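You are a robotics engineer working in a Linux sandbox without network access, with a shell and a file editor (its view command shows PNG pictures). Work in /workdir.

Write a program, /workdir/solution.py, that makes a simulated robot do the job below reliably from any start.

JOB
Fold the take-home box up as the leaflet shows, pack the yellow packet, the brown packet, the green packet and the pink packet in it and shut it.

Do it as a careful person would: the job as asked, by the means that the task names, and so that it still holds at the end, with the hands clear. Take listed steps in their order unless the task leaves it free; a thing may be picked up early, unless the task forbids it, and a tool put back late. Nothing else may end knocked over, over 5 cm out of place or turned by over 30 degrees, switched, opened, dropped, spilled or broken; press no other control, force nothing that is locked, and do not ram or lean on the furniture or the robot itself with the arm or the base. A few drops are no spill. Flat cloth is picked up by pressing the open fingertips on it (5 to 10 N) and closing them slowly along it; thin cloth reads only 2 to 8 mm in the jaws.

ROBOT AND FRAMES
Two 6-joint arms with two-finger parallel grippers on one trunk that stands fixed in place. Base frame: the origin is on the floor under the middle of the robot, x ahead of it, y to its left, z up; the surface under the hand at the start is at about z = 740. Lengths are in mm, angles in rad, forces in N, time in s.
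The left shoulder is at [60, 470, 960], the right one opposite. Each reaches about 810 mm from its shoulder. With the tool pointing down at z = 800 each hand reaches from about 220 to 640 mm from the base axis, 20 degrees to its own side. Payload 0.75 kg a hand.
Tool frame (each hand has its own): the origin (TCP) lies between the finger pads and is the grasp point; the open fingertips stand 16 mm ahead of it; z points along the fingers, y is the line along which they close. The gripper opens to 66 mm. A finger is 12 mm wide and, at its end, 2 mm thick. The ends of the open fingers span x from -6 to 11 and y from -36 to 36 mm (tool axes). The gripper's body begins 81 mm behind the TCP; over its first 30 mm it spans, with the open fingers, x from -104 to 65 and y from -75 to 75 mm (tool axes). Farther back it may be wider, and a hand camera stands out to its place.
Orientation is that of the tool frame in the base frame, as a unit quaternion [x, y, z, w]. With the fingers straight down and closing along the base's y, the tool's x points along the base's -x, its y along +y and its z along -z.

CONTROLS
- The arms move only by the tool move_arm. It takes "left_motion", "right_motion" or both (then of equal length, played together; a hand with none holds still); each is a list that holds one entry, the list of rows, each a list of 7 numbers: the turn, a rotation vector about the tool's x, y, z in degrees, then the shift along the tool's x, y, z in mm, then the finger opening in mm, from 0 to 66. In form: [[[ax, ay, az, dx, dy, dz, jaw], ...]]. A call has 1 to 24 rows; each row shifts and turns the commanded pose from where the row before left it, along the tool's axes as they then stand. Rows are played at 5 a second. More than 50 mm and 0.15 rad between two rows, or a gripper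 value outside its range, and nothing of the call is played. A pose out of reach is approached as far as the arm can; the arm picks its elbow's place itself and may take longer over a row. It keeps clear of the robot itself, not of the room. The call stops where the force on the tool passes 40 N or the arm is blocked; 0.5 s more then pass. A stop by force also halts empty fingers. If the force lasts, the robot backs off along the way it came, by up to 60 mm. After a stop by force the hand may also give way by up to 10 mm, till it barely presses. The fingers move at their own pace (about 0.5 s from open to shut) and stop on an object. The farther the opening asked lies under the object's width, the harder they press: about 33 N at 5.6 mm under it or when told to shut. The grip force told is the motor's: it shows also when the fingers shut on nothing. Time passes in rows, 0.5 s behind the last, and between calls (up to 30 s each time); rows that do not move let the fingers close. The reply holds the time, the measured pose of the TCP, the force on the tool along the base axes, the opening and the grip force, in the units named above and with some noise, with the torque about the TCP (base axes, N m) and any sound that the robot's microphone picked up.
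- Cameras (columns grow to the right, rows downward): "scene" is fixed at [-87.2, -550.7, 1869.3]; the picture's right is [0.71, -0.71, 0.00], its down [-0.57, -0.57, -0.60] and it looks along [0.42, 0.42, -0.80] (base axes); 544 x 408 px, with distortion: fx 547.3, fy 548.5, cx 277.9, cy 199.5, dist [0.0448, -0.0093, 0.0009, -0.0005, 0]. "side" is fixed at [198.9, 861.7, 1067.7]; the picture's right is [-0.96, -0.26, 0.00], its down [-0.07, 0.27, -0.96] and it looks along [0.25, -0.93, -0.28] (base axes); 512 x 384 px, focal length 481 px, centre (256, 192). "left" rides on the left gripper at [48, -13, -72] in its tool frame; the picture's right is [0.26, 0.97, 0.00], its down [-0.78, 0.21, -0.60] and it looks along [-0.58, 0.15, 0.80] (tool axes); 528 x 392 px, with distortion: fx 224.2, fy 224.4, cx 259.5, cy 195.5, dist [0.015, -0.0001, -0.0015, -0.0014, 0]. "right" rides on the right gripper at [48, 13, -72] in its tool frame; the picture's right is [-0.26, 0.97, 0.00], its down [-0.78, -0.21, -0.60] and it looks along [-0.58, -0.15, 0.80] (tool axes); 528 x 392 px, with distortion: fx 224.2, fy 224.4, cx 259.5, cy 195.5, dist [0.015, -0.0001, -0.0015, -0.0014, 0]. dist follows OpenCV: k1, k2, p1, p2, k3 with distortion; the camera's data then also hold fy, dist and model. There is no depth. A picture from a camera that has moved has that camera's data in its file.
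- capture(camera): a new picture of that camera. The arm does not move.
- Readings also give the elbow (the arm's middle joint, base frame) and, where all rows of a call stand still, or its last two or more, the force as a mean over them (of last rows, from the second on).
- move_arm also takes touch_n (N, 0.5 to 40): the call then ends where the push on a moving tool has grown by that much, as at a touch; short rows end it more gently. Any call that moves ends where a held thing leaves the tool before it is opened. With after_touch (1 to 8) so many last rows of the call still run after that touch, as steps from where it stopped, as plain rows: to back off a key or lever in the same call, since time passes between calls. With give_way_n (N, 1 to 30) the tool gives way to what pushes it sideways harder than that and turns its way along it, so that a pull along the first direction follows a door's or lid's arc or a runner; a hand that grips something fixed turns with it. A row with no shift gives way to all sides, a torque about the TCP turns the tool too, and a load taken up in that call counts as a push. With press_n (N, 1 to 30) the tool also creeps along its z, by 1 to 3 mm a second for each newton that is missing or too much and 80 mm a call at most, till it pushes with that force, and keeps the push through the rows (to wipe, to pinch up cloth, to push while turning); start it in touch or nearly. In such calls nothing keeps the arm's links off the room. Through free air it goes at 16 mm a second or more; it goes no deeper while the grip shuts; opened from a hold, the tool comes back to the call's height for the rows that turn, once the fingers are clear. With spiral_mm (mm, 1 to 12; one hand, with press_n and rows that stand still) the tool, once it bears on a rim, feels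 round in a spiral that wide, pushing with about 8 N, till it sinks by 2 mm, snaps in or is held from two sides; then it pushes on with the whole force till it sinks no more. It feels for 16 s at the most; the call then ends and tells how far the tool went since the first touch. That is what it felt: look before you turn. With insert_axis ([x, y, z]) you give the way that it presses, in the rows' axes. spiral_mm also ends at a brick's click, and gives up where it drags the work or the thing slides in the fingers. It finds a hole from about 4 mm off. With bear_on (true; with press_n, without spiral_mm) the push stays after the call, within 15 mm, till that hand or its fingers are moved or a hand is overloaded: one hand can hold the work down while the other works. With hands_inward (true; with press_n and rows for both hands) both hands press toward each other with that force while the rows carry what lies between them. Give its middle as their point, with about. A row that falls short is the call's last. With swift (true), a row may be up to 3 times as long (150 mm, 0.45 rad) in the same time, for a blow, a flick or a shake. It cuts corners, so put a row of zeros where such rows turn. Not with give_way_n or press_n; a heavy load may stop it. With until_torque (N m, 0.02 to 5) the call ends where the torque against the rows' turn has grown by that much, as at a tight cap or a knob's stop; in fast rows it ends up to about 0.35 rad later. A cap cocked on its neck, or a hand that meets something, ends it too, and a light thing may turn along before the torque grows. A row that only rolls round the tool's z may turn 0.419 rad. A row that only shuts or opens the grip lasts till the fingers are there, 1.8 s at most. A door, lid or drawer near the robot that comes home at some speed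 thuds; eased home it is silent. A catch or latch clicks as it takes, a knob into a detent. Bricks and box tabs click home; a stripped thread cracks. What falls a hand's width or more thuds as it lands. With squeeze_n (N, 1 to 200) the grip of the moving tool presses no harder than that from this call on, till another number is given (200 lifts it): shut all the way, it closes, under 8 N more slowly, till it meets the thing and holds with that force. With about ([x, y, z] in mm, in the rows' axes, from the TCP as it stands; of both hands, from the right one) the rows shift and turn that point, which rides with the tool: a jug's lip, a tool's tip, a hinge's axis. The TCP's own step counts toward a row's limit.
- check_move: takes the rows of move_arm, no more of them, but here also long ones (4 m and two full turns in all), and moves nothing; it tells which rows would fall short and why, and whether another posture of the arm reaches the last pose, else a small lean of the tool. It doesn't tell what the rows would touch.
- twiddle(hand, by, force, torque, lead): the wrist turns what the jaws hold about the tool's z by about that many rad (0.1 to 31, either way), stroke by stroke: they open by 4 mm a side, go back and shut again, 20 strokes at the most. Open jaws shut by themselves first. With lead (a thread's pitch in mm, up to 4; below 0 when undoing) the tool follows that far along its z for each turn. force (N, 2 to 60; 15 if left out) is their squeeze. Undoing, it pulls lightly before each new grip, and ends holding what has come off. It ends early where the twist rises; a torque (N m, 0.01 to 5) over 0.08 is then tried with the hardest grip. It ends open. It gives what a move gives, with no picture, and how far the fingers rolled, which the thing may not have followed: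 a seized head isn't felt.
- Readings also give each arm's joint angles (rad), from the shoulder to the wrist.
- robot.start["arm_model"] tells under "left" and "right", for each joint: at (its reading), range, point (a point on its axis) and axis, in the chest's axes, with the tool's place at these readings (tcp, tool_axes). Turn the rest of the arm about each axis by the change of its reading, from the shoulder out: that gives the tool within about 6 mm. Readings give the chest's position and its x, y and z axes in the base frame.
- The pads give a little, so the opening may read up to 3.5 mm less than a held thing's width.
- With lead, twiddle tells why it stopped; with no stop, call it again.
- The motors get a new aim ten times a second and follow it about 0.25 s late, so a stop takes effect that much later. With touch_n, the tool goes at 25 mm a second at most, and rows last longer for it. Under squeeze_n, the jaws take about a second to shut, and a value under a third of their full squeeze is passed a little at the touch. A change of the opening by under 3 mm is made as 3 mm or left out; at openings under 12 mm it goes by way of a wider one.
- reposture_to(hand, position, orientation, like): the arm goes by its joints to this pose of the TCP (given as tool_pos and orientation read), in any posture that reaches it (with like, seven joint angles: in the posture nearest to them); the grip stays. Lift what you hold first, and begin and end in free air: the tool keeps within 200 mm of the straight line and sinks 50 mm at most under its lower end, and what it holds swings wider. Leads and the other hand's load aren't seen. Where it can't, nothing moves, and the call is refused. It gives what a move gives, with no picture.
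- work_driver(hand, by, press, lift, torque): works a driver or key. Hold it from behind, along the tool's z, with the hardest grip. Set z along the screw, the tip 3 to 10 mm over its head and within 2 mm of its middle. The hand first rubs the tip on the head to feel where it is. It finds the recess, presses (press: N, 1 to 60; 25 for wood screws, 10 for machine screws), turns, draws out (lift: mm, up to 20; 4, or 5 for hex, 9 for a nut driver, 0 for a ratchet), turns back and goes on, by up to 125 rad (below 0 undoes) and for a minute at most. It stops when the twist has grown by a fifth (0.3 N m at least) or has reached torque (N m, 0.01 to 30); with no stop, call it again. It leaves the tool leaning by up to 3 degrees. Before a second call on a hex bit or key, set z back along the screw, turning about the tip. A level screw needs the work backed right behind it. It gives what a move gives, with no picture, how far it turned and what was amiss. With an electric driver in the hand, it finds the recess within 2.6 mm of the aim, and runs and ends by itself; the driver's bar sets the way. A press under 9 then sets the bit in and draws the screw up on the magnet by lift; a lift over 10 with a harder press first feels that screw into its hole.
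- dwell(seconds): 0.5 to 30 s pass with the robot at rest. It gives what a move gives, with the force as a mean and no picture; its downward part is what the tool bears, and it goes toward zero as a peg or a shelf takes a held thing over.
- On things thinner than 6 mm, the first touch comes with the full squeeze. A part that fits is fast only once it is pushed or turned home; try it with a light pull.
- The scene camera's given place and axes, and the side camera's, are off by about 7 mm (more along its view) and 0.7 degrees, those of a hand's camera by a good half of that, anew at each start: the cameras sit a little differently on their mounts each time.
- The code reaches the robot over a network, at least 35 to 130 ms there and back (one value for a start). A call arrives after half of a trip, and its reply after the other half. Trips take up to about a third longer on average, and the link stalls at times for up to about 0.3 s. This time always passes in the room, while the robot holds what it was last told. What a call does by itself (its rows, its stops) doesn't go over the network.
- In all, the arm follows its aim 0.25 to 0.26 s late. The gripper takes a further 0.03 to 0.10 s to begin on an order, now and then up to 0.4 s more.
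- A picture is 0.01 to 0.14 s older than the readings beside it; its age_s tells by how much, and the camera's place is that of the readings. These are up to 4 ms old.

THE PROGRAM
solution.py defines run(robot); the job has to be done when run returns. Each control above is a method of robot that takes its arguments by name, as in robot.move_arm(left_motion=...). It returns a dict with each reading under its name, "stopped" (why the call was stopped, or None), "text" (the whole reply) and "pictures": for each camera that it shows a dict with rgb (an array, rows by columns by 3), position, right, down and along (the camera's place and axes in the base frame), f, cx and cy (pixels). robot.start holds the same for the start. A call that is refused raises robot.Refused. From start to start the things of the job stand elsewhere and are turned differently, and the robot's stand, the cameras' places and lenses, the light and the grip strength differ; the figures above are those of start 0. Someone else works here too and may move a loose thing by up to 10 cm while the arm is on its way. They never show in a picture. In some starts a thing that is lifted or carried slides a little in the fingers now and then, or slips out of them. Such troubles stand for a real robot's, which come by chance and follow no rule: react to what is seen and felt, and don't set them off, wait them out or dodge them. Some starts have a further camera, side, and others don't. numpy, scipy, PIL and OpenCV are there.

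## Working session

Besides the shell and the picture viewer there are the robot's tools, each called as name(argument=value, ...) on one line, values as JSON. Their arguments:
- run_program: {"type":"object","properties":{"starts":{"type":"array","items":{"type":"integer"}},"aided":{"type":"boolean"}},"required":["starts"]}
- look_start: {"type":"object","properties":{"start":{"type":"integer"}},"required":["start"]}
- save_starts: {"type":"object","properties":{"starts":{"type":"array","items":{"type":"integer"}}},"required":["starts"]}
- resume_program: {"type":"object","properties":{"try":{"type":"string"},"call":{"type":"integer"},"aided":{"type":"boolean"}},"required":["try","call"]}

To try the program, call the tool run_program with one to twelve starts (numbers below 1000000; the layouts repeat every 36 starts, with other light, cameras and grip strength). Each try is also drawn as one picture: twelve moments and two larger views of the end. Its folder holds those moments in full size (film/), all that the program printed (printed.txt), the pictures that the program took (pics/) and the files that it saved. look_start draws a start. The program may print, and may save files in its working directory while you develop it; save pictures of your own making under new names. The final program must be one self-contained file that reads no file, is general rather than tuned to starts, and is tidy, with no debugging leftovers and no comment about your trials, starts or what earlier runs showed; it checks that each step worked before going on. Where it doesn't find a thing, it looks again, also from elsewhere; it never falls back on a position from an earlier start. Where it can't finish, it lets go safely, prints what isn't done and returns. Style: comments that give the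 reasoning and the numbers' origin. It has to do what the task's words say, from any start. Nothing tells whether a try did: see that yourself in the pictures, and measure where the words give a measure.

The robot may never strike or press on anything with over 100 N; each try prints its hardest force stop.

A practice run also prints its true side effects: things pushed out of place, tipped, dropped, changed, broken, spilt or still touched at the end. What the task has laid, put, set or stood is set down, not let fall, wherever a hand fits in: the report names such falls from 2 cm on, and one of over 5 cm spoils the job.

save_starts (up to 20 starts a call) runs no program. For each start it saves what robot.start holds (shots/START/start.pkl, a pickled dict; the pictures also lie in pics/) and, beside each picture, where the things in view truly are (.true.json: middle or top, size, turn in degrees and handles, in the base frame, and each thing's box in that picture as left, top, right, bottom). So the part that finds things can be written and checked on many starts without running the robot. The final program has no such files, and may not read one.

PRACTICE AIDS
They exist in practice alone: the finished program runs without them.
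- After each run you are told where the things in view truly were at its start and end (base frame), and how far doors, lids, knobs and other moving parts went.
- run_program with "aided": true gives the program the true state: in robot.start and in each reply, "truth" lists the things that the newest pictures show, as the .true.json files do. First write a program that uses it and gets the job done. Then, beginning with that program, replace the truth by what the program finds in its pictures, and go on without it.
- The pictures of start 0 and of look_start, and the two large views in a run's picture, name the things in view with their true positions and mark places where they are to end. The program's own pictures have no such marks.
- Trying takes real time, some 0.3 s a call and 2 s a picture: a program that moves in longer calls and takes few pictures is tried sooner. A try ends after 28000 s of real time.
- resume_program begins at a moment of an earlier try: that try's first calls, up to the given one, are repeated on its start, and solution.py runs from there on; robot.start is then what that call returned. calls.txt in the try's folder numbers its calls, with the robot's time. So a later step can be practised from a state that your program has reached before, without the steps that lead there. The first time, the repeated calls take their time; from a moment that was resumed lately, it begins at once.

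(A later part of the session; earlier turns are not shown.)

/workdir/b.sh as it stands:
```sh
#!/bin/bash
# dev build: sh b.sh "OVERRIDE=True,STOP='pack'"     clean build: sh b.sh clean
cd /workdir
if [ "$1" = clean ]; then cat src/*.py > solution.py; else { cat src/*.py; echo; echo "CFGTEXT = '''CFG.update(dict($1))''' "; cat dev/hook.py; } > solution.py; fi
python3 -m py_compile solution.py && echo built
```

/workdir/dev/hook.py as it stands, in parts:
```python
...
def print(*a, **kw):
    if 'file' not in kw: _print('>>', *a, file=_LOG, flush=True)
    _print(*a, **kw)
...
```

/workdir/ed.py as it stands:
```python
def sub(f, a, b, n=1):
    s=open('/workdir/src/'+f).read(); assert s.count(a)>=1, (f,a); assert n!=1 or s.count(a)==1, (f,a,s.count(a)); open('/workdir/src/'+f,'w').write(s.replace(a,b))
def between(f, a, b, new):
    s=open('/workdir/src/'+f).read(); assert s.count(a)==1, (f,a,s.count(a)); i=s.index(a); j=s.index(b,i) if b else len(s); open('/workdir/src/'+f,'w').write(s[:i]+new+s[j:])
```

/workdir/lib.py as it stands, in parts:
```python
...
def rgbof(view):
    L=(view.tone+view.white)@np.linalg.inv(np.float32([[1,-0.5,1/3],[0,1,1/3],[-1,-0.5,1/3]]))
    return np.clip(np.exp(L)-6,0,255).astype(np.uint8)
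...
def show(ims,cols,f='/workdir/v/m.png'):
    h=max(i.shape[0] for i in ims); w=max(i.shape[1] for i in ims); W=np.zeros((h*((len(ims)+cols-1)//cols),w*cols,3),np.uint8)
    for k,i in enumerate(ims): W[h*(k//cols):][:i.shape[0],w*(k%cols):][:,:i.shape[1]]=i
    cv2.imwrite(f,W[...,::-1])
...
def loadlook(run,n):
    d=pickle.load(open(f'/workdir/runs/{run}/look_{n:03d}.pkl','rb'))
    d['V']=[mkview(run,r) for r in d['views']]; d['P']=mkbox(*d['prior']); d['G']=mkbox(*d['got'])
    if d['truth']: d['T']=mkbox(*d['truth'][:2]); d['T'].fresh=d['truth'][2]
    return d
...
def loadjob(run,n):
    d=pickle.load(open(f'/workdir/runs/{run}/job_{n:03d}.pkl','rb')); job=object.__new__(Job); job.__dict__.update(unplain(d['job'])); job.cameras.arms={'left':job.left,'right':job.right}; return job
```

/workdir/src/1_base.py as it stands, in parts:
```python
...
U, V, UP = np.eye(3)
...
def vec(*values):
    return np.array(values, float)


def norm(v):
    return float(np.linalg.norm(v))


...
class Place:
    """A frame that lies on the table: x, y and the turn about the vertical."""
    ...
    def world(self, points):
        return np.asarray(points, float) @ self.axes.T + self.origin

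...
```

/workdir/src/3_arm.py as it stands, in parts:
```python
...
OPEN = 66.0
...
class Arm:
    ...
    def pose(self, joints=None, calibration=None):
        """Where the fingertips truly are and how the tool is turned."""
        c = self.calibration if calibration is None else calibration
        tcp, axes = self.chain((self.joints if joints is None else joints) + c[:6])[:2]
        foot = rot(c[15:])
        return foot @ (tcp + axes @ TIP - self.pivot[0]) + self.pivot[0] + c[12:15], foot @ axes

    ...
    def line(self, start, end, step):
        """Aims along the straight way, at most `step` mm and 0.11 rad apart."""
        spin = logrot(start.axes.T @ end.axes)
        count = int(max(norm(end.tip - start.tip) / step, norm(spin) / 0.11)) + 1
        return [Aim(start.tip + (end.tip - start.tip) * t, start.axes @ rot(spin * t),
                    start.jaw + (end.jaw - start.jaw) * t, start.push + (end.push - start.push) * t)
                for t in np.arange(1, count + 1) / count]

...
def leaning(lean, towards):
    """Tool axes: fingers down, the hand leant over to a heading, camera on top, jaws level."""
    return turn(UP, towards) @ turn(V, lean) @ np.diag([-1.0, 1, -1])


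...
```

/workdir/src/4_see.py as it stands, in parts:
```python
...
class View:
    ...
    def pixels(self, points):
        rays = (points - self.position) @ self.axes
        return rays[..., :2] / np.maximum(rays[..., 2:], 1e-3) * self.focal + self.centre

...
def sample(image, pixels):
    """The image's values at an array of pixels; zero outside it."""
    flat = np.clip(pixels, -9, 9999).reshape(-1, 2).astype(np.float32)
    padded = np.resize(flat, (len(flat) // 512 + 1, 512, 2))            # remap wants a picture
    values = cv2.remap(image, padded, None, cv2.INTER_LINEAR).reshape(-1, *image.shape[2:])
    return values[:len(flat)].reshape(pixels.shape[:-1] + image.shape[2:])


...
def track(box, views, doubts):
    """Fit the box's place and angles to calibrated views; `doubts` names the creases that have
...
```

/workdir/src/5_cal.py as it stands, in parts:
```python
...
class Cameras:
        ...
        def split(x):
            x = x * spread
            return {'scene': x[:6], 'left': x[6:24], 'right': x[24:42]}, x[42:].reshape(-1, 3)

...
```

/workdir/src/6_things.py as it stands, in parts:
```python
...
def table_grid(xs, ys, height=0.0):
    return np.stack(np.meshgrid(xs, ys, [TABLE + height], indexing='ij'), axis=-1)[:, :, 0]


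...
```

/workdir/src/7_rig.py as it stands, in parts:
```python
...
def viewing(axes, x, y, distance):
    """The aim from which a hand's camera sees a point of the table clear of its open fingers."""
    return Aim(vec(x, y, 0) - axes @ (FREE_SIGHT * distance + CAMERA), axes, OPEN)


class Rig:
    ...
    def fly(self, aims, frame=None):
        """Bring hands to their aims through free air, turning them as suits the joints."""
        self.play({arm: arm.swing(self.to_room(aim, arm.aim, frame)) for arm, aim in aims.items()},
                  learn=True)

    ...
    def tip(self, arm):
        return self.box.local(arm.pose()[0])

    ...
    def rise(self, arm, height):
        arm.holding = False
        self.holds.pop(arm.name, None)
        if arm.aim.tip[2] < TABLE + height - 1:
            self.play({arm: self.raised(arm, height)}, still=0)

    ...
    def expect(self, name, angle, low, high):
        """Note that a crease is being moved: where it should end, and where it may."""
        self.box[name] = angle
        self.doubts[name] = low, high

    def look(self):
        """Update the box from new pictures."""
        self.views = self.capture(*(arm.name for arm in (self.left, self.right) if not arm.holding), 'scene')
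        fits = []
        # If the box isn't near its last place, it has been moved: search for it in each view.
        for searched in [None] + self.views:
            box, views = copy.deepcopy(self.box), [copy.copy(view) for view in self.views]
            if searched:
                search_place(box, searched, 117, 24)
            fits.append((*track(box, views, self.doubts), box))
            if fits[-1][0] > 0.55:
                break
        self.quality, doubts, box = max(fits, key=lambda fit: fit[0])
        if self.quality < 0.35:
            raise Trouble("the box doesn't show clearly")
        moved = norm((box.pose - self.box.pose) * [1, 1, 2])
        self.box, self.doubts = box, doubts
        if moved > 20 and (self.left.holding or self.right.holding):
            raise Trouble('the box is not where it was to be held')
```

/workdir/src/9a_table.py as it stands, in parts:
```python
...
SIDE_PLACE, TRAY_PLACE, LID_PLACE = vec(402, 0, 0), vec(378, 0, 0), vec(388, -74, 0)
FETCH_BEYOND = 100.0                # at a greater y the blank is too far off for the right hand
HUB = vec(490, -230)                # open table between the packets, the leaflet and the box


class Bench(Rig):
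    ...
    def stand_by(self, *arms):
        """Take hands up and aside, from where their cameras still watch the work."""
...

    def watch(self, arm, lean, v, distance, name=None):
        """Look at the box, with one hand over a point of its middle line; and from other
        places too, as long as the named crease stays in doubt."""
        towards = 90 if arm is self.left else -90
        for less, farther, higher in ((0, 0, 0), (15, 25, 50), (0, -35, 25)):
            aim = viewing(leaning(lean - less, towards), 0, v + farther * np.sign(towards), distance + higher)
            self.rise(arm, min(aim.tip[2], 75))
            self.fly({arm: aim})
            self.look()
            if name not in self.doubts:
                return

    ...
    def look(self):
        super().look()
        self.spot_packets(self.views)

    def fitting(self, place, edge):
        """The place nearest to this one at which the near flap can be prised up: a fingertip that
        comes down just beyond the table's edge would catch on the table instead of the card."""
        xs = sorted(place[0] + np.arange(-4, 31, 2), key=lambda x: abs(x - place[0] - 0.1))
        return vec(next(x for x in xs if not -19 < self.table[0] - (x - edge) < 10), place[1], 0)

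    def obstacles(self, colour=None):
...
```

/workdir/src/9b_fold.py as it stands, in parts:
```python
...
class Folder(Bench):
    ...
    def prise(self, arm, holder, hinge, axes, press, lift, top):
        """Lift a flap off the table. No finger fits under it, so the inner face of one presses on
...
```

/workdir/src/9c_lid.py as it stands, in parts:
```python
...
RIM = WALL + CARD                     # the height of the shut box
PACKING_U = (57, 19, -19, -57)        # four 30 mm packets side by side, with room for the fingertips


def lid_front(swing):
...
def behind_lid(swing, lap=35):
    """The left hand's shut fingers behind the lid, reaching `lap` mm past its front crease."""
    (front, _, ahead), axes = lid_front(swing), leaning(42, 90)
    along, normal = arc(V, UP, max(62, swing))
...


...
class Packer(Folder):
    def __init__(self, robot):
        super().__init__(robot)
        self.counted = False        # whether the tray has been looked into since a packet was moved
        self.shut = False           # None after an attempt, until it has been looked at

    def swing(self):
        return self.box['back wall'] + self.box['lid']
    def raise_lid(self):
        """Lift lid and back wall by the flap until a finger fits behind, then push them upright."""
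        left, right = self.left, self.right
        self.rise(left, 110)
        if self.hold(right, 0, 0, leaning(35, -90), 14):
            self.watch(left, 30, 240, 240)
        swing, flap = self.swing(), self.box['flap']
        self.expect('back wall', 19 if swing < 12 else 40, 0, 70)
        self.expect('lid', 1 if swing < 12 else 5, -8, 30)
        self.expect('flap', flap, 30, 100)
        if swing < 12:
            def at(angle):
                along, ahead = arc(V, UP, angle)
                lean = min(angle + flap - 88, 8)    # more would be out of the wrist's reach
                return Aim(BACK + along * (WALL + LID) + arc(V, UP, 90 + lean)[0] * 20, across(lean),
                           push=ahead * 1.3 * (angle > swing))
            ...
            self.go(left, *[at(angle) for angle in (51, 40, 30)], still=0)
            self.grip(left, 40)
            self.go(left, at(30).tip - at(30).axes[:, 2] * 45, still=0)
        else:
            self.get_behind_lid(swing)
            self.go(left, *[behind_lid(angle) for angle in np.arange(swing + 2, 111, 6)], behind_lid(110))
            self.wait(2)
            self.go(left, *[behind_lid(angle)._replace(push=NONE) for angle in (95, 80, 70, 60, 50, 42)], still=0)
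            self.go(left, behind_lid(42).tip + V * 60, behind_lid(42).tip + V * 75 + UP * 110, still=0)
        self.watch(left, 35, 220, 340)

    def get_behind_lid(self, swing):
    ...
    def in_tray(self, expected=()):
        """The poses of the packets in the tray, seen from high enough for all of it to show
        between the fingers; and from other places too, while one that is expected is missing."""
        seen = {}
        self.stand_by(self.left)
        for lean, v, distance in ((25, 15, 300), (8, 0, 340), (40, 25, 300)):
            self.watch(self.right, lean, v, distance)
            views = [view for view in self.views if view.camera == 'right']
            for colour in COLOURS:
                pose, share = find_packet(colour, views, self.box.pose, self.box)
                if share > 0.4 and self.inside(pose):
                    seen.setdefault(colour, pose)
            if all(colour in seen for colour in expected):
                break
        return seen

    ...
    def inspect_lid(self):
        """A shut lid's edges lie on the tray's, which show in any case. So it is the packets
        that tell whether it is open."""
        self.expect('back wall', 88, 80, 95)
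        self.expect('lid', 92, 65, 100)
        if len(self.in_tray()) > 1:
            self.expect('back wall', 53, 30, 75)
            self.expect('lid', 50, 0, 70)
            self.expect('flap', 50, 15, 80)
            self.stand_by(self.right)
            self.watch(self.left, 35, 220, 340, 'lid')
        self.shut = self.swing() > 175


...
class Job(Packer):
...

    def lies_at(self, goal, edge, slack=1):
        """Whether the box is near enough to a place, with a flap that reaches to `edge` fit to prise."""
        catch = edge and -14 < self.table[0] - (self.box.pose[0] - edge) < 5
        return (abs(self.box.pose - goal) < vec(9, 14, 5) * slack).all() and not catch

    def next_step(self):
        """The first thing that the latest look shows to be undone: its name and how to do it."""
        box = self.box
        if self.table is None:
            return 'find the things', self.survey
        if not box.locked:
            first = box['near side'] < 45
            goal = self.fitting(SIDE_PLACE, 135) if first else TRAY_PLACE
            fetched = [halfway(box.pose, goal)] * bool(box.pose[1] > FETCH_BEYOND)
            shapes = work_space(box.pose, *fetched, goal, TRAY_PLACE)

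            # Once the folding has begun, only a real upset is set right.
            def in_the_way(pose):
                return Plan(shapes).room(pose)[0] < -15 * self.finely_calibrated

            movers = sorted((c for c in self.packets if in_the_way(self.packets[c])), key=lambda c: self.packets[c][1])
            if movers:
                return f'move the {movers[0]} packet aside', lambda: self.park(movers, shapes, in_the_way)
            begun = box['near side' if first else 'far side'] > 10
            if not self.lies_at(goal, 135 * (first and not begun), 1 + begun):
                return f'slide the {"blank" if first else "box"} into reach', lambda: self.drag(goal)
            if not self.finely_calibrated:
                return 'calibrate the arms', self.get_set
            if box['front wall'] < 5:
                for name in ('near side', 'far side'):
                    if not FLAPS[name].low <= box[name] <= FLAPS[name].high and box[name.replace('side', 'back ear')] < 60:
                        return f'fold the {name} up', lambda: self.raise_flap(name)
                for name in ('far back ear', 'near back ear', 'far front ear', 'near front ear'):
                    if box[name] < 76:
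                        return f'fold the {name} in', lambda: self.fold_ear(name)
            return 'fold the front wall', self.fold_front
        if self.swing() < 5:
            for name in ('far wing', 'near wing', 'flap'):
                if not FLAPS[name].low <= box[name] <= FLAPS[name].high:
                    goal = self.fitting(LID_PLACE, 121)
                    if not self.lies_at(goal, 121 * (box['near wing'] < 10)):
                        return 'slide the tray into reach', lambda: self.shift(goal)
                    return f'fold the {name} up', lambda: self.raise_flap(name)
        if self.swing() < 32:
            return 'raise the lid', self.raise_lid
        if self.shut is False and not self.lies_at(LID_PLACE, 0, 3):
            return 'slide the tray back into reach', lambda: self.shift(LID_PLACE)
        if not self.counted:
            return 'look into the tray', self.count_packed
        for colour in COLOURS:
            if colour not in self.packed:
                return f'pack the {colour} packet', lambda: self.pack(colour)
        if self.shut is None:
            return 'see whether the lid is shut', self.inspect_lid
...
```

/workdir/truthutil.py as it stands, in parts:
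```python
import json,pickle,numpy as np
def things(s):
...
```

```bash
cd /workdir && python3 lg.py 073_start43 352 380 | grep -v PACKET | cut -c1-200 | head -45
```

```text
352 t613 bend:1764    
353 t615 bend:1768 L[88 237 68]d[-2 -1 -1]F[0 0 -3]w16 R[-4 204 4]d[-6 -1 -2]F[4 7 22]w0  fwg=95 
354 t616 watch:1386 L[90 238 73]d[0 -1 -2]F[0 1 -3]w16   
355 t618 watch:1387 L[0 310 112]d[0 -2 -2]F[4 -2 -2]w64   
  LOOK 357 q=0.72 [385.2 -74.9 1.0] err[-0.8 -1.9 -0.3] fwg=93(95)
STEP call 357 t618 fold the near wing up 
358 t622 prise:1691 L[-95 217 78]d[1 0 2]F[1 -1 2]w64   
359 t623 prise:1692 L[-95 215 16]d[1 -2 1]F[0 0 2]w64   
360 t625 prise:1693 L[-99 220 2]d[-2 3 -4]F[1 0 1]w64   
361 t626 prise:1703 L[-96 217 1]d[-7 0 -1]F[-18 11 13]w66   
362 t628 prise:1704 L[-95 217 1]d[-7 0 -1]F[-31 15 17]w66 R[-4 204 3]d[-6 -2 -2]F[10 3 21]w0 T[385 -74 1]  
     !! 363 stopped in row 2 (left hand): the force on the tool passed its limit at 40 N (the readings are from after the stop); t
363 t629 prise:1709 L[-96 218 1]d[-14 1 -23]F[-3 4 7]w66 R[-4 204 5]d[-6 -2 -1]F[-4 -5 1]w0   
>> Trouble when trying to fold the near wing up: stopped in row 2 (left hand): the force on the tool passed its limit at 40 N (the readings are from after the stop); the commanded pose is now the meas
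364 t630 withdraw:2283 L[-96 218 1]d[0 0 0]F[-1 -1 2]w65 R[-4 204 4]d[-6 -2 -2]F[0 0 17]w0   
365 t631 withdraw:2287    
366 t632 withdraw:2289 L[-101 233 47]d[0 -1 -1]F[3 -4 -3]w64   
367 t634 withdraw:2290 L[-101 234 107]d[0 -1 -3]F[0 0 -3]w64   
368 t635 withdraw:2287 R[1 207 9]d[-1 1 3]F[1 1 -3]w0 T[385 -73 1]  
369 t637 withdraw:2289 R[-1 175 45]d[-2 -2 -1]F[5 7 -3]w0   
370 t638 withdraw:2290 R[0 176 109]d[-1 -1 -1]F[-1 -1 -2]w0   
371 t642 stand_by:1378    
  LOOK 374 q=0.65 [385.4 -74.6 1.1] err[0.4 -1.6 -0.2] 
STEP call 374 t642 fold the near wing up 
375 t645 raise_flap:1796 L[0 345 135]d[0 -5 3]F[0 1 2]w64   
376 t648 hold:1124 R[-8 206 96]d[-8 2 0]F[-5 -7 0]w0   
377 t650 hold:1125 R[1 207 20]d[1 3 2]F[-4 -7 2]w0   
378 t652 hold:1126 R[0 203 4]d[0 -1 -2]F[9 13 18]w0 T[385 -74 1]  
  LOOK 380 q=0.71 [383.9 -75.9 0.9] err[-1.1 -1.9 -0.3] 
```

```bash
cd /workdir && python3 lg.py 073_start43 380 395 | grep -v PACKET | cut -c1-200 | head -18; for r in 073_start26 073_start29 073_start32 073_start34 073_start35 073_start56 073_start37; do n=$(python3 lg.py $r | grep -m1 'near wing up' | awk '{print $3}'); echo $r $n $(grep -m1 -i 'table' runs/$r/printed.txt | cut -c1-100); python3 lg.py $r $n $((n+7)) | grep -v PACKET | grep 'prise' | sed -n 3,6p | cut -c1-150; done
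```

```text
  LOOK 380 q=0.71 [383.9 -75.9 0.9] err[-1.1 -1.9 -0.3] 
381 t655 prise:1691 L[-97 219 76]d[0 2 0]F[0 1 2]w64   
382 t657 prise:1692 L[-96 214 17]d[0 -3 1]F[0 0 2]w64   
383 t658 prise:1693 L[-99 219 2]d[-2 2 -4]F[-1 1 1]w64 T[384 -74 1]  
384 t660 prise:1703 L[-95 214 1]d[-7 -3 -1]F[-18 11 14]w66   
385 t661 prise:1704 L[-95 214 1]d[-6 -3 -1]F[-28 11 15]w66 R[0 203 4]d[-1 -2 -2]F[11 5 22]w0 T[383 -75 1]  
386 t666 prise:1709 L[-76 218 18]d[6 1 -6]F[0 0 -2]w64 T[381 -76 0] nwg=2 
387 t666 prise:1717 L[-62 220 28]d[18 3 2]F[1 -2 -4]w64   
388 t668 prise:1718    
389 t669 prise:1719 L[-97 215 44]d[1 -2 -2]F[2 -3 -2]w64 R[-2 203 3]d[-4 -2 -3]F[1 1 20]w0   
390 t670 watch:1386 L[-98 217 72]d[0 0 -3]F[1 0 -3]w64 R[-2 202 3]d[-3 -3 -3]F[5 6 18]w0   
391 t673 watch:1387 L[-1 311 114]d[-1 -2 1]F[1 -2 3]w64 T[381 -76 1]  
  LOOK 393 q=0.71 [380.2 -78.2 0.3] err[-0.8 -2.2 -0.3] 
STEP call 393 t673 slide the tray into reach 
394 t675 shift:1982 R[1 207 68]d[-1 -1 -2]F[-1 0 -2]w0 T[381 -76 0]  
395 t680 shift:1983 R[-1 -84 68]d[-1 -1 -2]F[4 4 -1]w28   
073_start26 348
351 t610 prise:1693 L[-99 218 6]d[-3 2 0]F[-1 10 18]w64 T[386 -73 0]  
352 t612 prise:1703 L[-88 215 8]d[0 -2 1]F[-11 3 5]w65 T[386 -74 1]  
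353 t613 prise:1704 L[-87 215 6]d[1 -1 0]F[-22 5 8]w66 R[0 204 5]d[-2 -2 -1]F[13 3 21]w0 T[387 -74 1]  
354 t617 prise:1709 L[-61 218 32]d[20 1 4]F[-1 0 -3]w63  nwg=3 
073_start29 322
325 t562 prise:1693 L[-99 220 6]d[-3 2 0]F[-5 8 18]w66   
326 t564 prise:1703 L[-88 216 7]d[0 -2 1]F[-10 4 6]w66   
327 t565 prise:1704 L[-87 216 7]d[1 -2 1]F[-23 7 9]w66 R[-1 206 2]d[-5 -3 -4]F[12 2 19]w0   
328 t569 prise:1709 L[-81 216 26]d[0 -2 -2]F[-16 -1 0]w66 T[396 -74 1] nwg=35 
073_start32 420
423 t705 prise:1693 L[-99 220 5]d[-3 3 -1]F[-3 9 20]w65   
424 t706 prise:1703 L[-88 218 5]d[0 2 0]F[-11 9 10]w66   
425 t707 prise:1704 L[-88 219 5]d[1 2 0]F[-24 7 13]w66 R[0 204 4]d[-3 -2 -2]F[12 2 20]w0 T[382 -80 -0]  
426 t711 prise:1709 L[-85 219 19]d[-3 2 -8]F[-19 0 -4]w66  nwg=24 
073_start34 288
291 t506 prise:1693 L[-100 217 5]d[-4 0 0]F[-1 5 15]w64   
292 t507 prise:1703 L[-89 215 7]d[0 -2 1]F[-10 6 8]w65   
293 t509 prise:1704 L[-88 215 6]d[1 -1 0]F[-20 8 10]w66 R[0 203 5]d[-3 -4 -1]F[6 -3 19]w0 T[399 -76 1]  
294 t513 prise:1709 L[-63 220 30]d[18 3 3]F[-2 1 -3]w64 T[398 -76 1]  
073_start35 393
396 t667 prise:1693 L[-97 220 6]d[-1 3 0]F[-2 6 15]w64   
397 t669 prise:1703 L[-88 218 5]d[1 1 -1]F[-11 4 6]w65   
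398 t670 prise:1704 L[-87 218 6]d[1 1 0]F[-22 6 9]w66 R[3 205 9]d[0 -1 3]F[15 10 24]w0 T[389 -73 1]  
399 t674 prise:1709 L[-82 219 23]d[-1 1 -5]F[-20 1 0]w66  nwg=32 
073_start56 309
312 t555 prise:1693 L[-99 218 6]d[-3 1 0]F[0 5 13]w64   
313 t556 prise:1703 L[-89 216 7]d[0 -1 1]F[-12 6 8]w65   
314 t557 prise:1704 L[-88 217 6]d[1 0 0]F[-21 9 12]w66 R[-1 205 5]d[-2 -2 -1]F[14 2 22]w0 T[388 -74 1]  
315 t562 prise:1709 L[-62 220 32]d[20 3 4]F[-1 0 -2]w64   
073_start37 371
374 t610 prise:1693 L[-99 219 0]d[-2 4 -5]F[0 0 2]w64   
375 t612 prise:1703 L[-88 216 1]d[1 1 -1]F[-11 3 3]w66  nwg=-2 
376 t613 prise:1704 L[-87 217 0]d[2 2 -1]F[-22 4 5]w66 R[1 202 4]d[-1 -3 -2]F[12 5 21]w0 T[381 -79 0]  
377 t617 prise:1709 L[-80 218 21]d[1 3 -3]F[-17 2 0]w66  nwg=34 Exception ignored on flushing sys.stdout:
BrokenPipeError: [Errno 32] Broken pipe
```

```bash
cd /workdir && sed -n '/^def find_table/,/^def /p' src/6_things.py; cat dev/hook.py | head -120; ls runs/073_start43 | head -30 | tr '\n' ' '
```

```text
def find_table(views, box):
    """The x of the table's near edge and the y of its right end: as far as wood is seen."""
    xs, ys = np.arange(520, 150, -2.0), np.arange(450, -520, -4.0)
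    grid = table_grid(xs, ys)
    wood, covered = np.zeros((2, len(xs), len(ys)), bool)
    for view in views:
        kind, pixels = kinds(view), view.pixels(grid)
        # A camera beyond an edge would take the table's side for more of its top.
        fair = ((grid[..., :2] < view.position[:2]) | (grid[..., :2] > [330, -220])).all(-1)
        wood |= fair & (sample(kind['wood'].astype(np.float32), pixels) > 0.5)
        covered |= sample(np.any([kind[c] for c in COLOURS], axis=0).astype(np.float32), pixels) > 0.2
    covered |= (abs(box.local(grid)[..., :2] - [0, 75]) < [140, 258]).all(-1)
    votes = np.where(wood, 1, np.where(covered, 0.05, -0.3))
    near = xs[np.cumsum(votes[:, ys > -220].sum(1)).argmax()] - 1
    return near, ys[np.cumsum(votes[xs > near + 15].sum(0)).argmax()]


def leaflet_points(pose, ups, count=2):


# ================================================================== DEV HOOK (never shipped)
import pickle, glob, time, os, traceback
from scipy.spatial import cKDTree
np.set_printoptions(suppress=True, linewidth=220, precision=1)
exec(open('/workdir/dev/geo.py').read())
CFG = dict(OVERRIDE=False, STOP=None, RUN=None, MOVES=True)
exec(CFGTEXT)
TRUE = {'left side':'near side','right side':'far side','left front ear':'near front ear','right front ear':'far front ear','left back ear':'near back ear','right back ear':'far back ear','front wall':'front wall','wall top':'wall top','inner wall':'inner wall','back wall':'back wall','lid':'lid','left lid wing':'near wing','right lid wing':'far wing','lid flap':'flap'}
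def short(n): return ''.join(w[0] for w in n.split()) + ('g' if 'wing' in n else 'l' if n == 'flap' else '')
_LOG = open('log.txt', 'w')
def log(*a): print(*a, file=_LOG, flush=True)
def fmt(v, d=0): return '[' + ' '.join(f'{x:.{d}f}' for x in np.ravel(v)) + ']'
class Spy:
    def __init__(s, robot):
        s.r = robot; s.n = 0; s.start = robot.start; s.Refused = robot.Refused; s.t = robot.start.get('clock', 0)
        s.parts = {}; s.fresh = {}; s.packets = []; s.job = None; s.last = None; s.tbox = None
    def take(s, r):
        s.t = r.get('clock', s.t); s.last = r
        for x in r.get('truth') or []:
            n = x['name'].replace('take-home box', '').strip()
            if n in TRUE: s.parts[TRUE[n]] = x; s.fresh[TRUE[n]] = s.n
            if n == '': s.tbox = x
            if n == 'packet':
                s.packets = [p for p in s.packets if p[0] >= s.n - 3 and norm(np.subtract(p[1]['centre'], x['centre'])) > 6] + [(s.n, x)]
        m = [l[:200] for l in r.get('text', '').split('\n') if any(w in l for w in ('sound', 'click', 'thud', 'heard', 'reach', 'stopped in')) and not l.startswith('clock')]
        if m or r.get('stopped'): log('     !!', s.n, r.get('stopped'), m[:2])
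        return r
    def truebox(s, age=3):
        if not s.tbox: return None
        P = {k: v for k, v in s.parts.items() if s.fresh[k] >= s.n - age}
        ys = [heading(np.subtract(P['far ' + k]['pivot'], P['near ' + k]['pivot'])) for k in ('side', 'wing') if 'far ' + k in P and 'near ' + k in P]
        b = Box(*s.tbox['centre'][:2], np.mean(ys) if ys else s.tbox['yaw'])
        for k, v in s.parts.items(): b[k] = v['now']
        if 'lid' in P and 'back wall' not in P:
            x = b.local(np.array(P['lid']['pivot'])); b['back wall'] = heading([x[1] - 86.5, x[2] - 1.5]); P['back wall'] = 0
        b.fresh = list(P); b.tilt = s.tbox['tilt']
        return b
    def line(s, age=0):
        b = s.truebox(age)
        if b is None: return ''
        return 'T%s%s ' % (fmt(b.pose), '/%d' % b.tilt if b.tilt else '') + ' '.join(f'{short(k)}={b[k]:.0f}' for k in NAMES if k in b.fresh and abs(b[k]) >= 1)
    def __getattr__(s, name):
        f = getattr(s.r, name)
        def call(**kw):
            s.n += 1
            r = s.take(f(**kw))
            if name == 'capture': r['pictures'][kw['camera']]['call'] = s.n
            return r
        return call
def held(job):
    P = [p[1] for p in SPY.packets if p[0] == SPY.n]
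    if not getattr(job, 'carrying', None) or not P: return ''
    tip, axes = job.right.pose(); t = min(P, key=lambda p: norm(p['centre'] - tip))
    h = Place(0, 0, heading(axes[:, 1]) - 90).axes
    return 'P%s/%d/%d' % (fmt(h.T @ (t['centre'] - tip)), t['tilt'], wrap(t['yaw'] - heading(axes[:, 1]) - 90, 180))
_note = Rig.note
def note(self, reply):
    _note(self, reply)
    if CFG['MOVES'] and self.box is not None:
        import sys
        f = sys._getframe(1); names = []
        while f and len(names) < 1:
            if f.f_code.co_name not in ('play', 'go', 'fly', 'wait', 'rise', 'note', 'play_', 'send', 'grip', 'slide', 'lead', '<lambda>'): names.append(f'{f.f_code.co_name}:{f.f_lineno}')
            f = f.f_back
        s = self.robot
        log(f'   {s.n:3d} {s.t:4.0f} {names[0]:20s}', *[f"{a.name[0].upper()}{fmt(self.tip(a))}d{fmt(self.box.axes.T @ (a.pose()[0] - a.aim.tip))}F{fmt(self.box.axes.T @ reply[a.name + '_force'])}w{a.width:.0f}" for a in (self.left, self.right) if self.tip(a)[2] < 200], s.line(), held(self))
Rig.note = note
FREE = []
_learn = Arm.learn
def learn(self):
    FREE.append(dict(n=SPY.n, t=SPY.t, arm=self.name, wanted=self.wanted.copy(), joints=self.joints.copy(), sense=self.sense.copy(), lag=self.lag.copy(), friction=self.friction(self.wanted), command=self.command, tip=self.aim.tip, push=self.aim.push, err=self.pose()[0] - self.aim.tip))
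    pickle.dump(FREE, open('free.pkl', 'wb'))
    _learn(self)
Arm.learn = learn
_play = Rig.play
def play_(self, paths, **kw):
    g = (99,)
    for i in range(max(len(p) for p in paths.values())):
        H = [handpts(a, *(paths[a][min(i, len(paths[a]) - 1)][:3] if a in paths else (*a.pose(), a.width))) for a in (self.left, self.right)] if i % 2 == 0 else None
        if H and np.linalg.norm(H[0]['rail'][0] - H[1]['rail'][0]) < 300: g = min(g, gap(*H) + (i,))
    if g[0] < 10: log('     GAP', self.robot.n + 1, g)
    for a, p in paths.items():
        miss = a.solve(p[-1], a.posture(p[-1])[0])[1]
        if miss > 2: log('     MISS', self.robot.n + 1, a.name, round(miss), fmt(p[-1].tip))
    return _play(self, paths, **kw)
Rig.play = play_
_cview = Cameras.view
def cview(self, camera, picture):
    v = _cview(self, camera, picture); v.call = picture.get('call', 0); return v
Cameras.view = cview
def vrec(v): return dict(camera=v.camera, call=v.call, position=v.position, axes=v.axes, white=v.white, told=v.told)
_look = Rig.look
def look_(self, *a, **kw):
    s = self.robot; prior, doubts = copy.deepcopy(self.box), dict(self.doubts); t0 = time.process_time(); err = None
    try: out = _look(self, *a, **kw)
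    except Trouble as e: err = e
    b = s.truebox()
    msg = ' '.join(f'{short(k)}={self.box[k]:.0f}' + (('' if abs(self.box[k] - b[k]) < 2.5 else f'({b[k]:.0f})' + ('*' if abs(self.box[k] - b[k]) > 7 else '')) if b and k in b.fresh else '?' * bool(b)) for k in NAMES if abs(self.box[k]) >= 1 or b and abs(b[k]) >= 2)
    log(f'  LOOK {s.n} q={getattr(self, "quality", 0):.2f} cpu{time.process_time() - t0:.1f}', fmt(self.box.pose, 1), 'err' + fmt(self.box.pose - b.pose, 1) if b else '', msg, err or '')
    pickle.dump(dict(prior=(prior.pose, prior.angles), doubts=doubts, views=[vrec(v) for v in self.views], got=(self.box.pose, self.box.angles), truth=b and (b.pose, b.angles, b.fresh),
                     hands=[(a.pose(), a.width) for a in (self.left, self.right)], packed=list(getattr(self, 'packed', [])), packets=dict(getattr(self, 'packets', {}))), open(f'look_{s.n:03d}.pkl', 'wb'))
    if CFG['OVERRIDE'] and b:
        if err or norm((self.box.pose - b.pose)[:2]) > 12: self.box.pose = b.pose
        for k in b.fresh: self.box[k] = b[k] if abs(b[k]) > 1 else 0
        self.doubts = {}
    elif err: raise err
    else: return out
Rig.look = look_
def plain(x):
    if isinstance(x, (Arm, Cameras, Box, View)): return {'__c': type(x).__name__, **{k: plain(v) for k, v in x.__dict__.items() if k not in ('tone', 'clear', 'arms')}}
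    if isinstance(x, tuple) and hasattr(x, '_fields'): return {'__t': type(x).__name__, 'v': [plain(v) for v in x]}
    if type(x) in (list, tuple): return type(x)(plain(v) for v in x)
    if type(x) is dict: return {k: plain(v) for k, v in x.items()}
    return x
def unplain(x):
    if type(x) is dict and '__c' in x:
        o = object.__new__(globals()[x['__c']]); o.__dict__.update({k: unplain(v) for k, v in x.items() if k != '__c'}); return o
    if type(x) is dict and '__t' in x: return globals()[x['__t']](*[unplain(v) for v in x['v']])
calls.txt film film.png free.pkl job_000.pkl job_014.pkl job_030.pkl job_045.pkl job_061.pkl job_076.pkl job_096.pkl job_106.pkl job_125.pkl job_137.pkl job_157.pkl job_175.pkl job_188.pkl job_208.pkl job_220.pkl job_244.pkl job_256.pkl job_277.pkl job_284.pkl job_312.pkl job_324.pkl job_345.pkl job_357.pkl job_374.pkl job_393.pkl job_405.pkl 
```

```bash
cd /workdir && cat > t30.py <<'EOF'
from lib import *
# rectified view of the table's near edge from the looks around a call
ims=[]
for a in sys.argv[1:]:
    run,n=a.split(':'); d=loadlook(run,int(n))
    js=sorted(int(f[-7:-4]) for f in glob.glob(f'runs/{run}/job_*.pkl')); job=loadjob(run,max(j for j in js if j<=int(n)))
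    print(a,job.table,d['G'].pose)
    xs,ys=np.arange(320,190,-0.5),np.arange(350,-300,-0.5)
    for v in d['V']:
        if v.camera=='scene': continue
        px=v.pixels(table_grid(xs,ys)); im=np.ascontiguousarray(sample(rgbof(v),px))
        k=int((320-job.table[0])*2); im[k,::6]=(255,0,0); cv2.putText(im,a+v.camera,(3,14),0,.5,(255,0,0),2)
        ims.append(im)
show(ims,1)
EOF
python3 t30.py 073_start43:357 073_start43:374 073_start43:393
```

```text
073_start43:357 (np.float64(249.0), np.float64(-278.0)) [385.21 -74.94   1.01]
073_start43:374 (np.float64(249.0), np.float64(-278.0)) [385.36 -74.6    1.08]
073_start43:393 (np.float64(249.0), np.float64(-278.0)) [380.21 -78.15   0.32]
```

View /workdir/v/m.png

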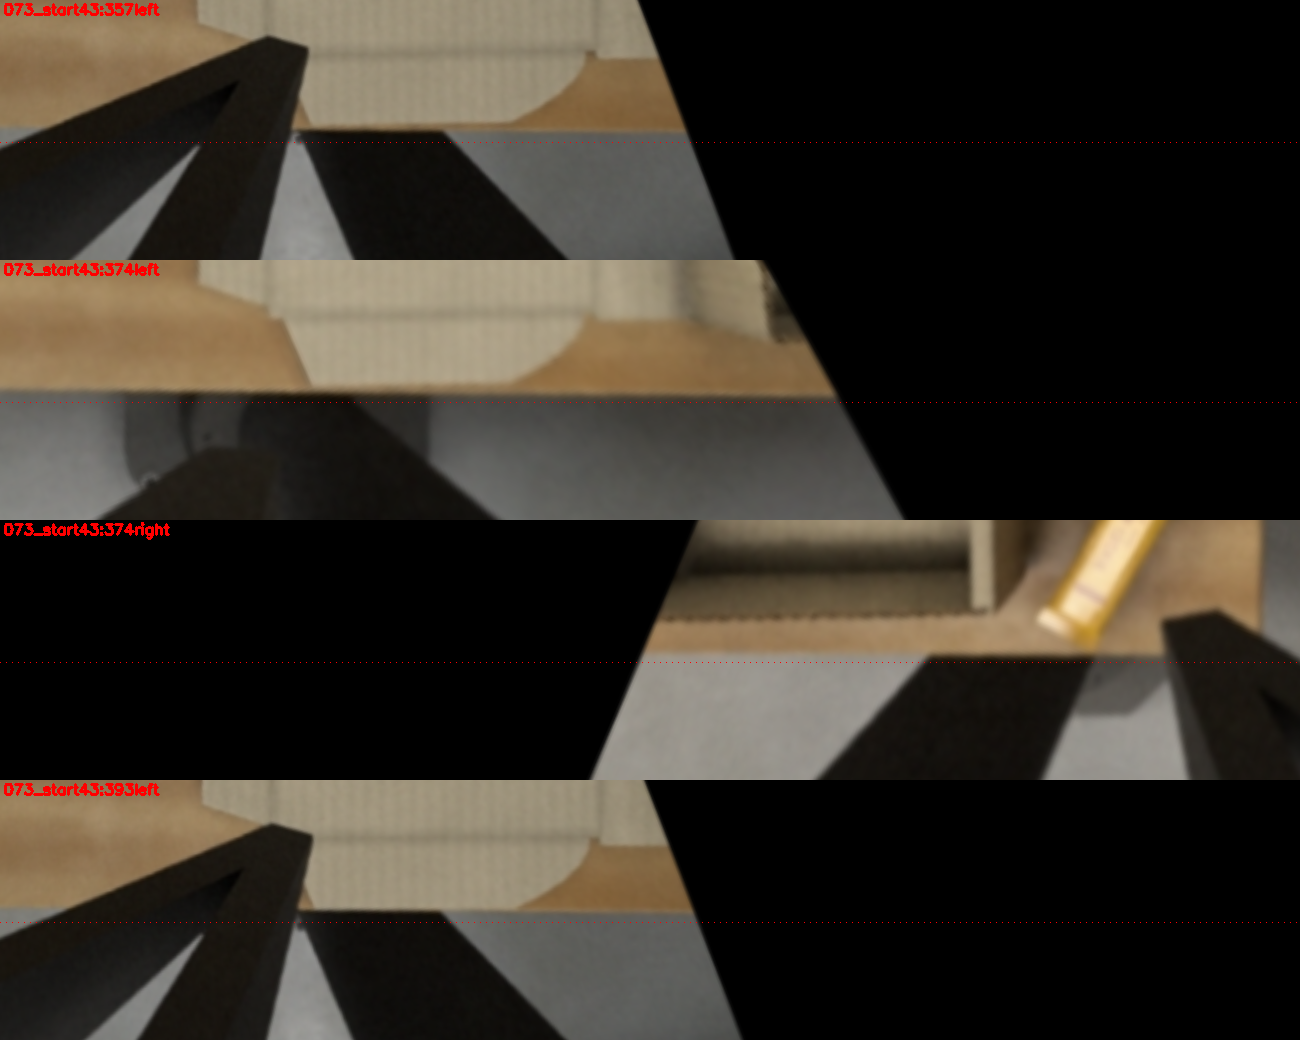

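```bash
cd /workdir && cat > e.py <<'EOF'
from ed import sub, between
sub('9a_table.py', '''HUB = vec(490, -230)                # open table between the packets, the leaflet and the box
''', '''HUB = vec(490, -230)                # open table between the packets, the leaflet and the box
PRISED_AT = {'near side': vec(-135, 10, 0), 'near wing': vec(-121, 217, 0)}     # on their edges
''')
sub('9a_table.py', '''    def fitting(self, place, edge):
        """The place nearest to this one at which the near flap can be prised up: a fingertip that
        comes down just beyond the table's edge would catch on the table instead of the card."""
        xs = sorted(place[0] + np.arange(-4, 31, 2), key=lambda x: abs(x - place[0] - 0.1))
        return vec(next(x for x in xs if not -19 < self.table[0] - (x - edge) < 10), place[1], 0)
''', '''    def snags(self, pose, name, margin=0):
        """Whether the fingertip that is to prise a flap up would catch on the table's edge instead.
        It lands up to 14 mm from the flap, and blur makes the table seem up to 7 mm wider."""
        return -21 - margin < self.table[0] - Place(*pose).world(PRISED_AT[name])[0] < 5 + margin

    def fitting(self, place, name):
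        """The first place from this one on at which the flap can be prised up."""
        return next(place + U * x for x in itertools.count() if not self.snags(place + U * x, name, 8))
''')
sub('9c_lid.py', '''    def lies_at(self, goal, edge, slack=1):
        """Whether the box is near enough to a place, with a flap that reaches to `edge` fit to prise."""
        catch = edge and -14 < self.table[0] - (self.box.pose[0] - edge) < 5
        return (abs(self.box.pose - goal) < vec(9, 14, 5) * slack).all() and not catch
''', '''    def lies_at(self, goal, flap, slack=1):
        """Whether the box is near enough to a place and a near flap, if still flat, fit to prise."""
        snags = self.box[flap] < 10 and self.snags(self.box.pose, flap)
        return (abs(self.box.pose - goal) < vec(9, 14, 5) * slack).all() and not snags
''')
sub('9c_lid.py', "goal = self.fitting(SIDE_PLACE, 135) if first", "goal = self.fitting(SIDE_PLACE, 'near side') if first")
sub('9c_lid.py', "if not self.lies_at(goal, 135 * (first and not begun), 1 + begun):", "if not self.lies_at(goal, 'near side', 1 + begun):")
sub('9c_lid.py', "goal = self.fitting(LID_PLACE, 121)", "goal = self.fitting(LID_PLACE, 'near wing')")
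sub('9c_lid.py', "if not self.lies_at(goal, 121 * (box['near wing'] < 10)):", "if not self.lies_at(goal, 'near wing'):")
sub('9c_lid.py', "not self.lies_at(LID_PLACE, 0, 3)", "not self.lies_at(LID_PLACE, 'near wing', 3)")
sub('9c_lid.py', '''PACKING_U = (57, 19, -19, -57)        # four 30 mm packets side by side, with room for the fingertips
''', '''PACKING_U = (57, 19, -19, -57)        # four 30 mm packets side by side, with room for the fingertips
OVER_LID = 35, 140, 400               # a view of the open lid's face, 50 mm clear of it at its highest
''')
sub('9c_lid.py', '''behind_lid(42).tip + V * 75 + UP * 110, still=0)
        self.watch(left, 35, 220, 340)
''', '''behind_lid(42).tip + V * 75 + UP * 110, still=0)
        self.watch(left, *OVER_LID)
''')
sub('9c_lid.py', "self.expect('back wall', 19 if swing < 12 else 40, 0, 70)", "self.expect('back wall', 19 if swing < 12 else 40, 0, 52)")
sub('9c_lid.py', '''        self.counted = False
        self.stand_by(self.left)
        if colour not in self.packets:
''', '''        self.counted = False
        if colour not in self.packets:
''')
sub('9c_lid.py', '''        seen = {}
        self.stand_by(self.left)
''', '''        seen = {}
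        self.go_and_see(self.left, *OVER_LID)
''')
sub('9c_lid.py', "self.watch(self.left, 35, 220, 340, 'lid')", "self.watch(self.left, *OVER_LID, 'lid')")
sub('9a_table.py', '''    def watch(self, arm, lean, v, distance, name=None):
        """Look at the box, with one hand over a point of its middle line; and from other
        places too, as long as the named crease stays in doubt."""
        towards = 90 if arm is self.left else -90
        for less, farther, higher in ((0, 0, 0), (15, 25, 50), (0, -35, 25)):
            aim = viewing(leaning(lean - less, towards), 0, v + farther * np.sign(towards), distance + higher)
            self.rise(arm, min(aim.tip[2], 75))
            self.fly({arm: aim})
            self.look()
''', '''    def hover(self, arm, lean, v, distance):
        """Take a hand to where its camera sees a point of the box's middle line."""
        aim = viewing(leaning(lean, 90 if arm is self.left else -90), 0, v, distance)
        self.rise(arm, min(aim.tip[2], 75))
        if norm(self.box.world(aim.tip) - arm.aim.tip) > 8 or arm.jaw < OPEN:
            self.fly({arm: aim})

    def watch(self, arm, lean, v, distance, name=None):
        """Look at the box; from other places too, as long as the named crease stays in doubt."""
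        for less, farther, higher in ((0, 0, 0), (15, 25, 50), (0, -35, 25)):
            self.hover(arm, lean - less, v + (farther if arm is self.left else -farther), distance + higher)
            self.look()
''')
sub('9c_lid.py', "self.go_and_see(", "self.hover(")
sub('7_rig.py', '''            fits.append((*track(box, views, self.doubts), box))
            if fits[-1][0] > 0.55:
                break
        self.quality, doubts, box = max(fits, key=lambda fit: fit[0])
        if self.quality < 0.35:
''', '''            quality, doubts = track(box, views, self.doubts)
            fits.append((quality - 0.05 * bool(searched), doubts, box))
            if quality > 0.55:
                break
        self.quality, doubts, box = max(fits, key=lambda fit: fit[0])
        if self.quality < 0.33:
''')
EOF
python3 e.py; grep -n "def leaning" -A12 src/1_base.py; grep -n "def swing" -A32 src/3_arm.py
```

```text
113:    def swing(self, end):
114-        """Aims along the straight way, with the tool turned as the joints take it most simply."""
115-        start, first, last = self.aim, self.wanted, self.posture(end)[0]
116-        turned = [self.chain(first + (last - first) * t)[1] for t in np.linspace(0, 1, 9)]
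117-        spin = 8 * max(norm(logrot(a.T @ b)) for a, b in zip(turned, turned[1:]))
118-        count = int(max(norm(end.tip - start.tip) / 44, spin / 0.135, max(abs(last - first)) / 0.16)) + 1
119-        # Stopped short, a stretched arm rings for a second, by degrees that no reading shows.
120-        way = np.cumsum(np.convolve(np.ones(count), [1, 2, 2, 1]))
121-        return [Aim(start.tip + (end.tip - start.tip) * t, self.pose(first + (last - first) * t)[1],
122-                    start.jaw + (end.jaw - start.jaw) * t) for t in way[:-1] / way[-1]] + [end]
123-
124-    def friction(self, joints):
125-        """The middle and half the width of the band in which each joint sticks (rad), measured by
126-        moving it to and fro. The shoulder's band grows with the weight that it holds out."""
127-        tcp, _, _, pivots = self.chain(joints)
128-        out = [norm((point - pivots[0])[:2]) / 1000 for point in (pivots[2], pivots[4], tcp)]
129-        load = 0.8 * out[0] + out[1] + 0.4 * out[2]
130-        return (vec(0, 14.7 - 27.5 * load, -4, 0, 3.4, 0) / 1000 + self.lag,
131-                vec(2.9, 7.8 + 14.5 * load, 6.4, 4.7, 3.5, 3.5) / 1000)
132-
133-    def give(self, joints, push):
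134-        tcp, axes, spin, pivots = self.chain(joints)
135-        return np.cross(spin, tcp + axes @ TIP - pivots) @ push / 1000 / STIFFNESS
136-
137-    def rows(self, path):
138-        """For each aim of the path, the rows of move_arm that lead to it."""
139-        rows, joints = [], self.joints
140-        last = joints + self.give(joints, self.aim.push)
141-        for aim in path:
142-            joints = self.solve(aim, joints)[0]
143-            loaded = joints + self.give(joints, aim.push)
144-            if not self.holding:
145-                change = loaded - last
```

```bash
cd /workdir && sh b.sh "RUN='073_start37',CALL=421,MAX=8"
```

```text
built
```

resume_program(try="073_start37", call=421, aided=true)

```text
start 37: the program ran to its end; ended at 986 s after 182 calls; force stops 0; side effects: none; picture: runs/074_start37/film.png
truly, at the start (base frame, mm): take-home box middle [487.0, 174.0, 742.0], turned 22.0 degrees; packet middle [403.0, -132.0, 752.0], turned 56.0 degrees; take-home box inside top [487.0, 176.0, 743.0], turned 22.0 degrees; packet middle [477.0, -256.0, 752.0], turned 7.0 degrees; packet middle [603.0, -50.0, 752.0], turned -9.0 degrees; packet middle [642.0, -233.0, 752.0], turned -43.0 degrees; take-home box left side middle [382.0, 132.0, 742.0], turned to -0.0 degrees (shut 90.0, open 0.0); take-home box left front ear middle [423.0, 30.0, 742.0], turned to -0.0 degrees (shut 90.0, open 0.0); take-home box left back ear middle [343.0, 233.0, 742.0], turned to 0.0 degrees (shut 90.0, open 0.0); take-home box front wall middle [527.0, 73.0, 742.0], turned to -0.0 degrees (shut 90.0, open 0.0); take-home box wall top middle [536.0, 50.0, 742.0], turned to 0.0 degrees (shut 90.0, open 0.0); take-home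 box back wall middle [447.0, 275.0, 742.0], turned to -0.1 degrees (shut 90.0, open 0.0); take-home box inner wall middle [545.0, 28.0, 742.0], turned to 0.0 degrees (shut 90.0, open 0.0); take-home box left lid wing middle [312.0, 335.0, 741.0], turned to 0.0 degrees (shut 90.0, open 0.0); take-home box right side middle [592.0, 216.0, 742.0], turned to -0.0 degrees (shut 90.0, open 0.0); take-home box lid middle [409.0, 371.0, 741.0], turned to 0.1 degrees (shut 90.0, open 0.0)
truly, at the end (base frame, mm): take-home box middle [382.0, -83.0, 741.0], turned -1.0 degrees; packet middle [438.0, -78.0, 755.0], turned 89.0 degrees; take-home box inside top [382.0, -81.0, 743.0], turned -1.0 degrees; packet middle [401.0, -78.0, 755.0], turned 88.0 degrees; packet middle [363.0, -67.0, 755.0], turned -85.0 degrees; packet middle [325.0, -75.0, 755.0], turned -91.0 degrees; take-home box wall top middle [381.0, -166.0, 785.0], turned to 81.7 degrees (shut 90.0, open 0.0); take-home box front wall middle [381.0, -169.0, 763.0], turned to 89.4 degrees (shut 90.0, open 0.0); take-home box inner wall middle [381.0, -162.0, 764.0], turned to 97.3 degrees (shut 90.0, open 0.0); take-home box right front ear middle [445.0, -167.0, 763.0], turned to 89.5 degrees (shut 90.0, open 0.0); take-home box lid flap middle [381.0, -158.0, 761.0], turned to 84.5 degrees (shut 90.0, open 0.0); take-home box left front ear middle [316.0, -165.0, 763.0], turned to 89.5 degrees (shut 90.0, open 0.0); take-home box lid middle [382.0, -76.0, 781.0], turned to 95.1 degrees (shut 90.0, open 0.0); take-home box right side middle [473.0, -84.0, 763.0], turned to 89.6 degrees (shut 90.0, open 0.0); take-home box right lid wing middle [468.0, -79.0, 765.0], turned to 92.5 degrees (shut 90.0, open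 0.0); take-home box left side middle [290.0, -82.0, 763.0], turned to 89.9 degrees (shut 90.0, open 0.0)
truly, parts that move: take-home box left side turns from 90 (shut) to 0 (open) degrees: -0 at the start, -0.8 to 158.3 on the way, 89.9 at the end; take-home box left front ear turns from 90 (shut) to 0 (open) degrees: -0 at the start, -70.5 to 148.8 on the way, 89.5 at the end; take-home box left back ear turns from 90 (shut) to 0 (open) degrees: 0 at the start, -70.5 to 149.7 on the way, 89.3 at the end; take-home box front wall turns from 90 (shut) to 0 (open) degrees: -0 at the start, -0.1 to 90.6 on the way, 89.4 at the end; take-home box wall top turns from 90 (shut) to 0 (open) degrees: 0 at the start, 0 to 98.1 on the way, 81.7 at the end; take-home box back wall turns from 90 (shut) to 0 (open) degrees: -0.1 at the start, -1 to 90.6 on the way, 87.2 at the end; take-home box inner wall turns from 90 (shut) to 0 (open) degrees: 0 at the start, 0 to 109.4 on the way, 97.3 at the end; take-home box left lid wing turns from 90 (shut) to 0 (open) degrees: 0 at the start, -2.1 to 159.1 on the way, 90.1 at the end
Trouble when trying to pack the pink packet: stopped in row 4 (right hand): the held thing left the tool; the commanded pose is now the measured one
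The box is folded, packed and shut.
calls 603 t986 steps 42 last: None | T[382 -83 -1] ns=90 nfe=90 nbe=89 fs=90 ffe=90 fbe=89 fw=89 wt=82 iw=97 bw=87 l=95 nwg=90 fwg=92 fl=84
```

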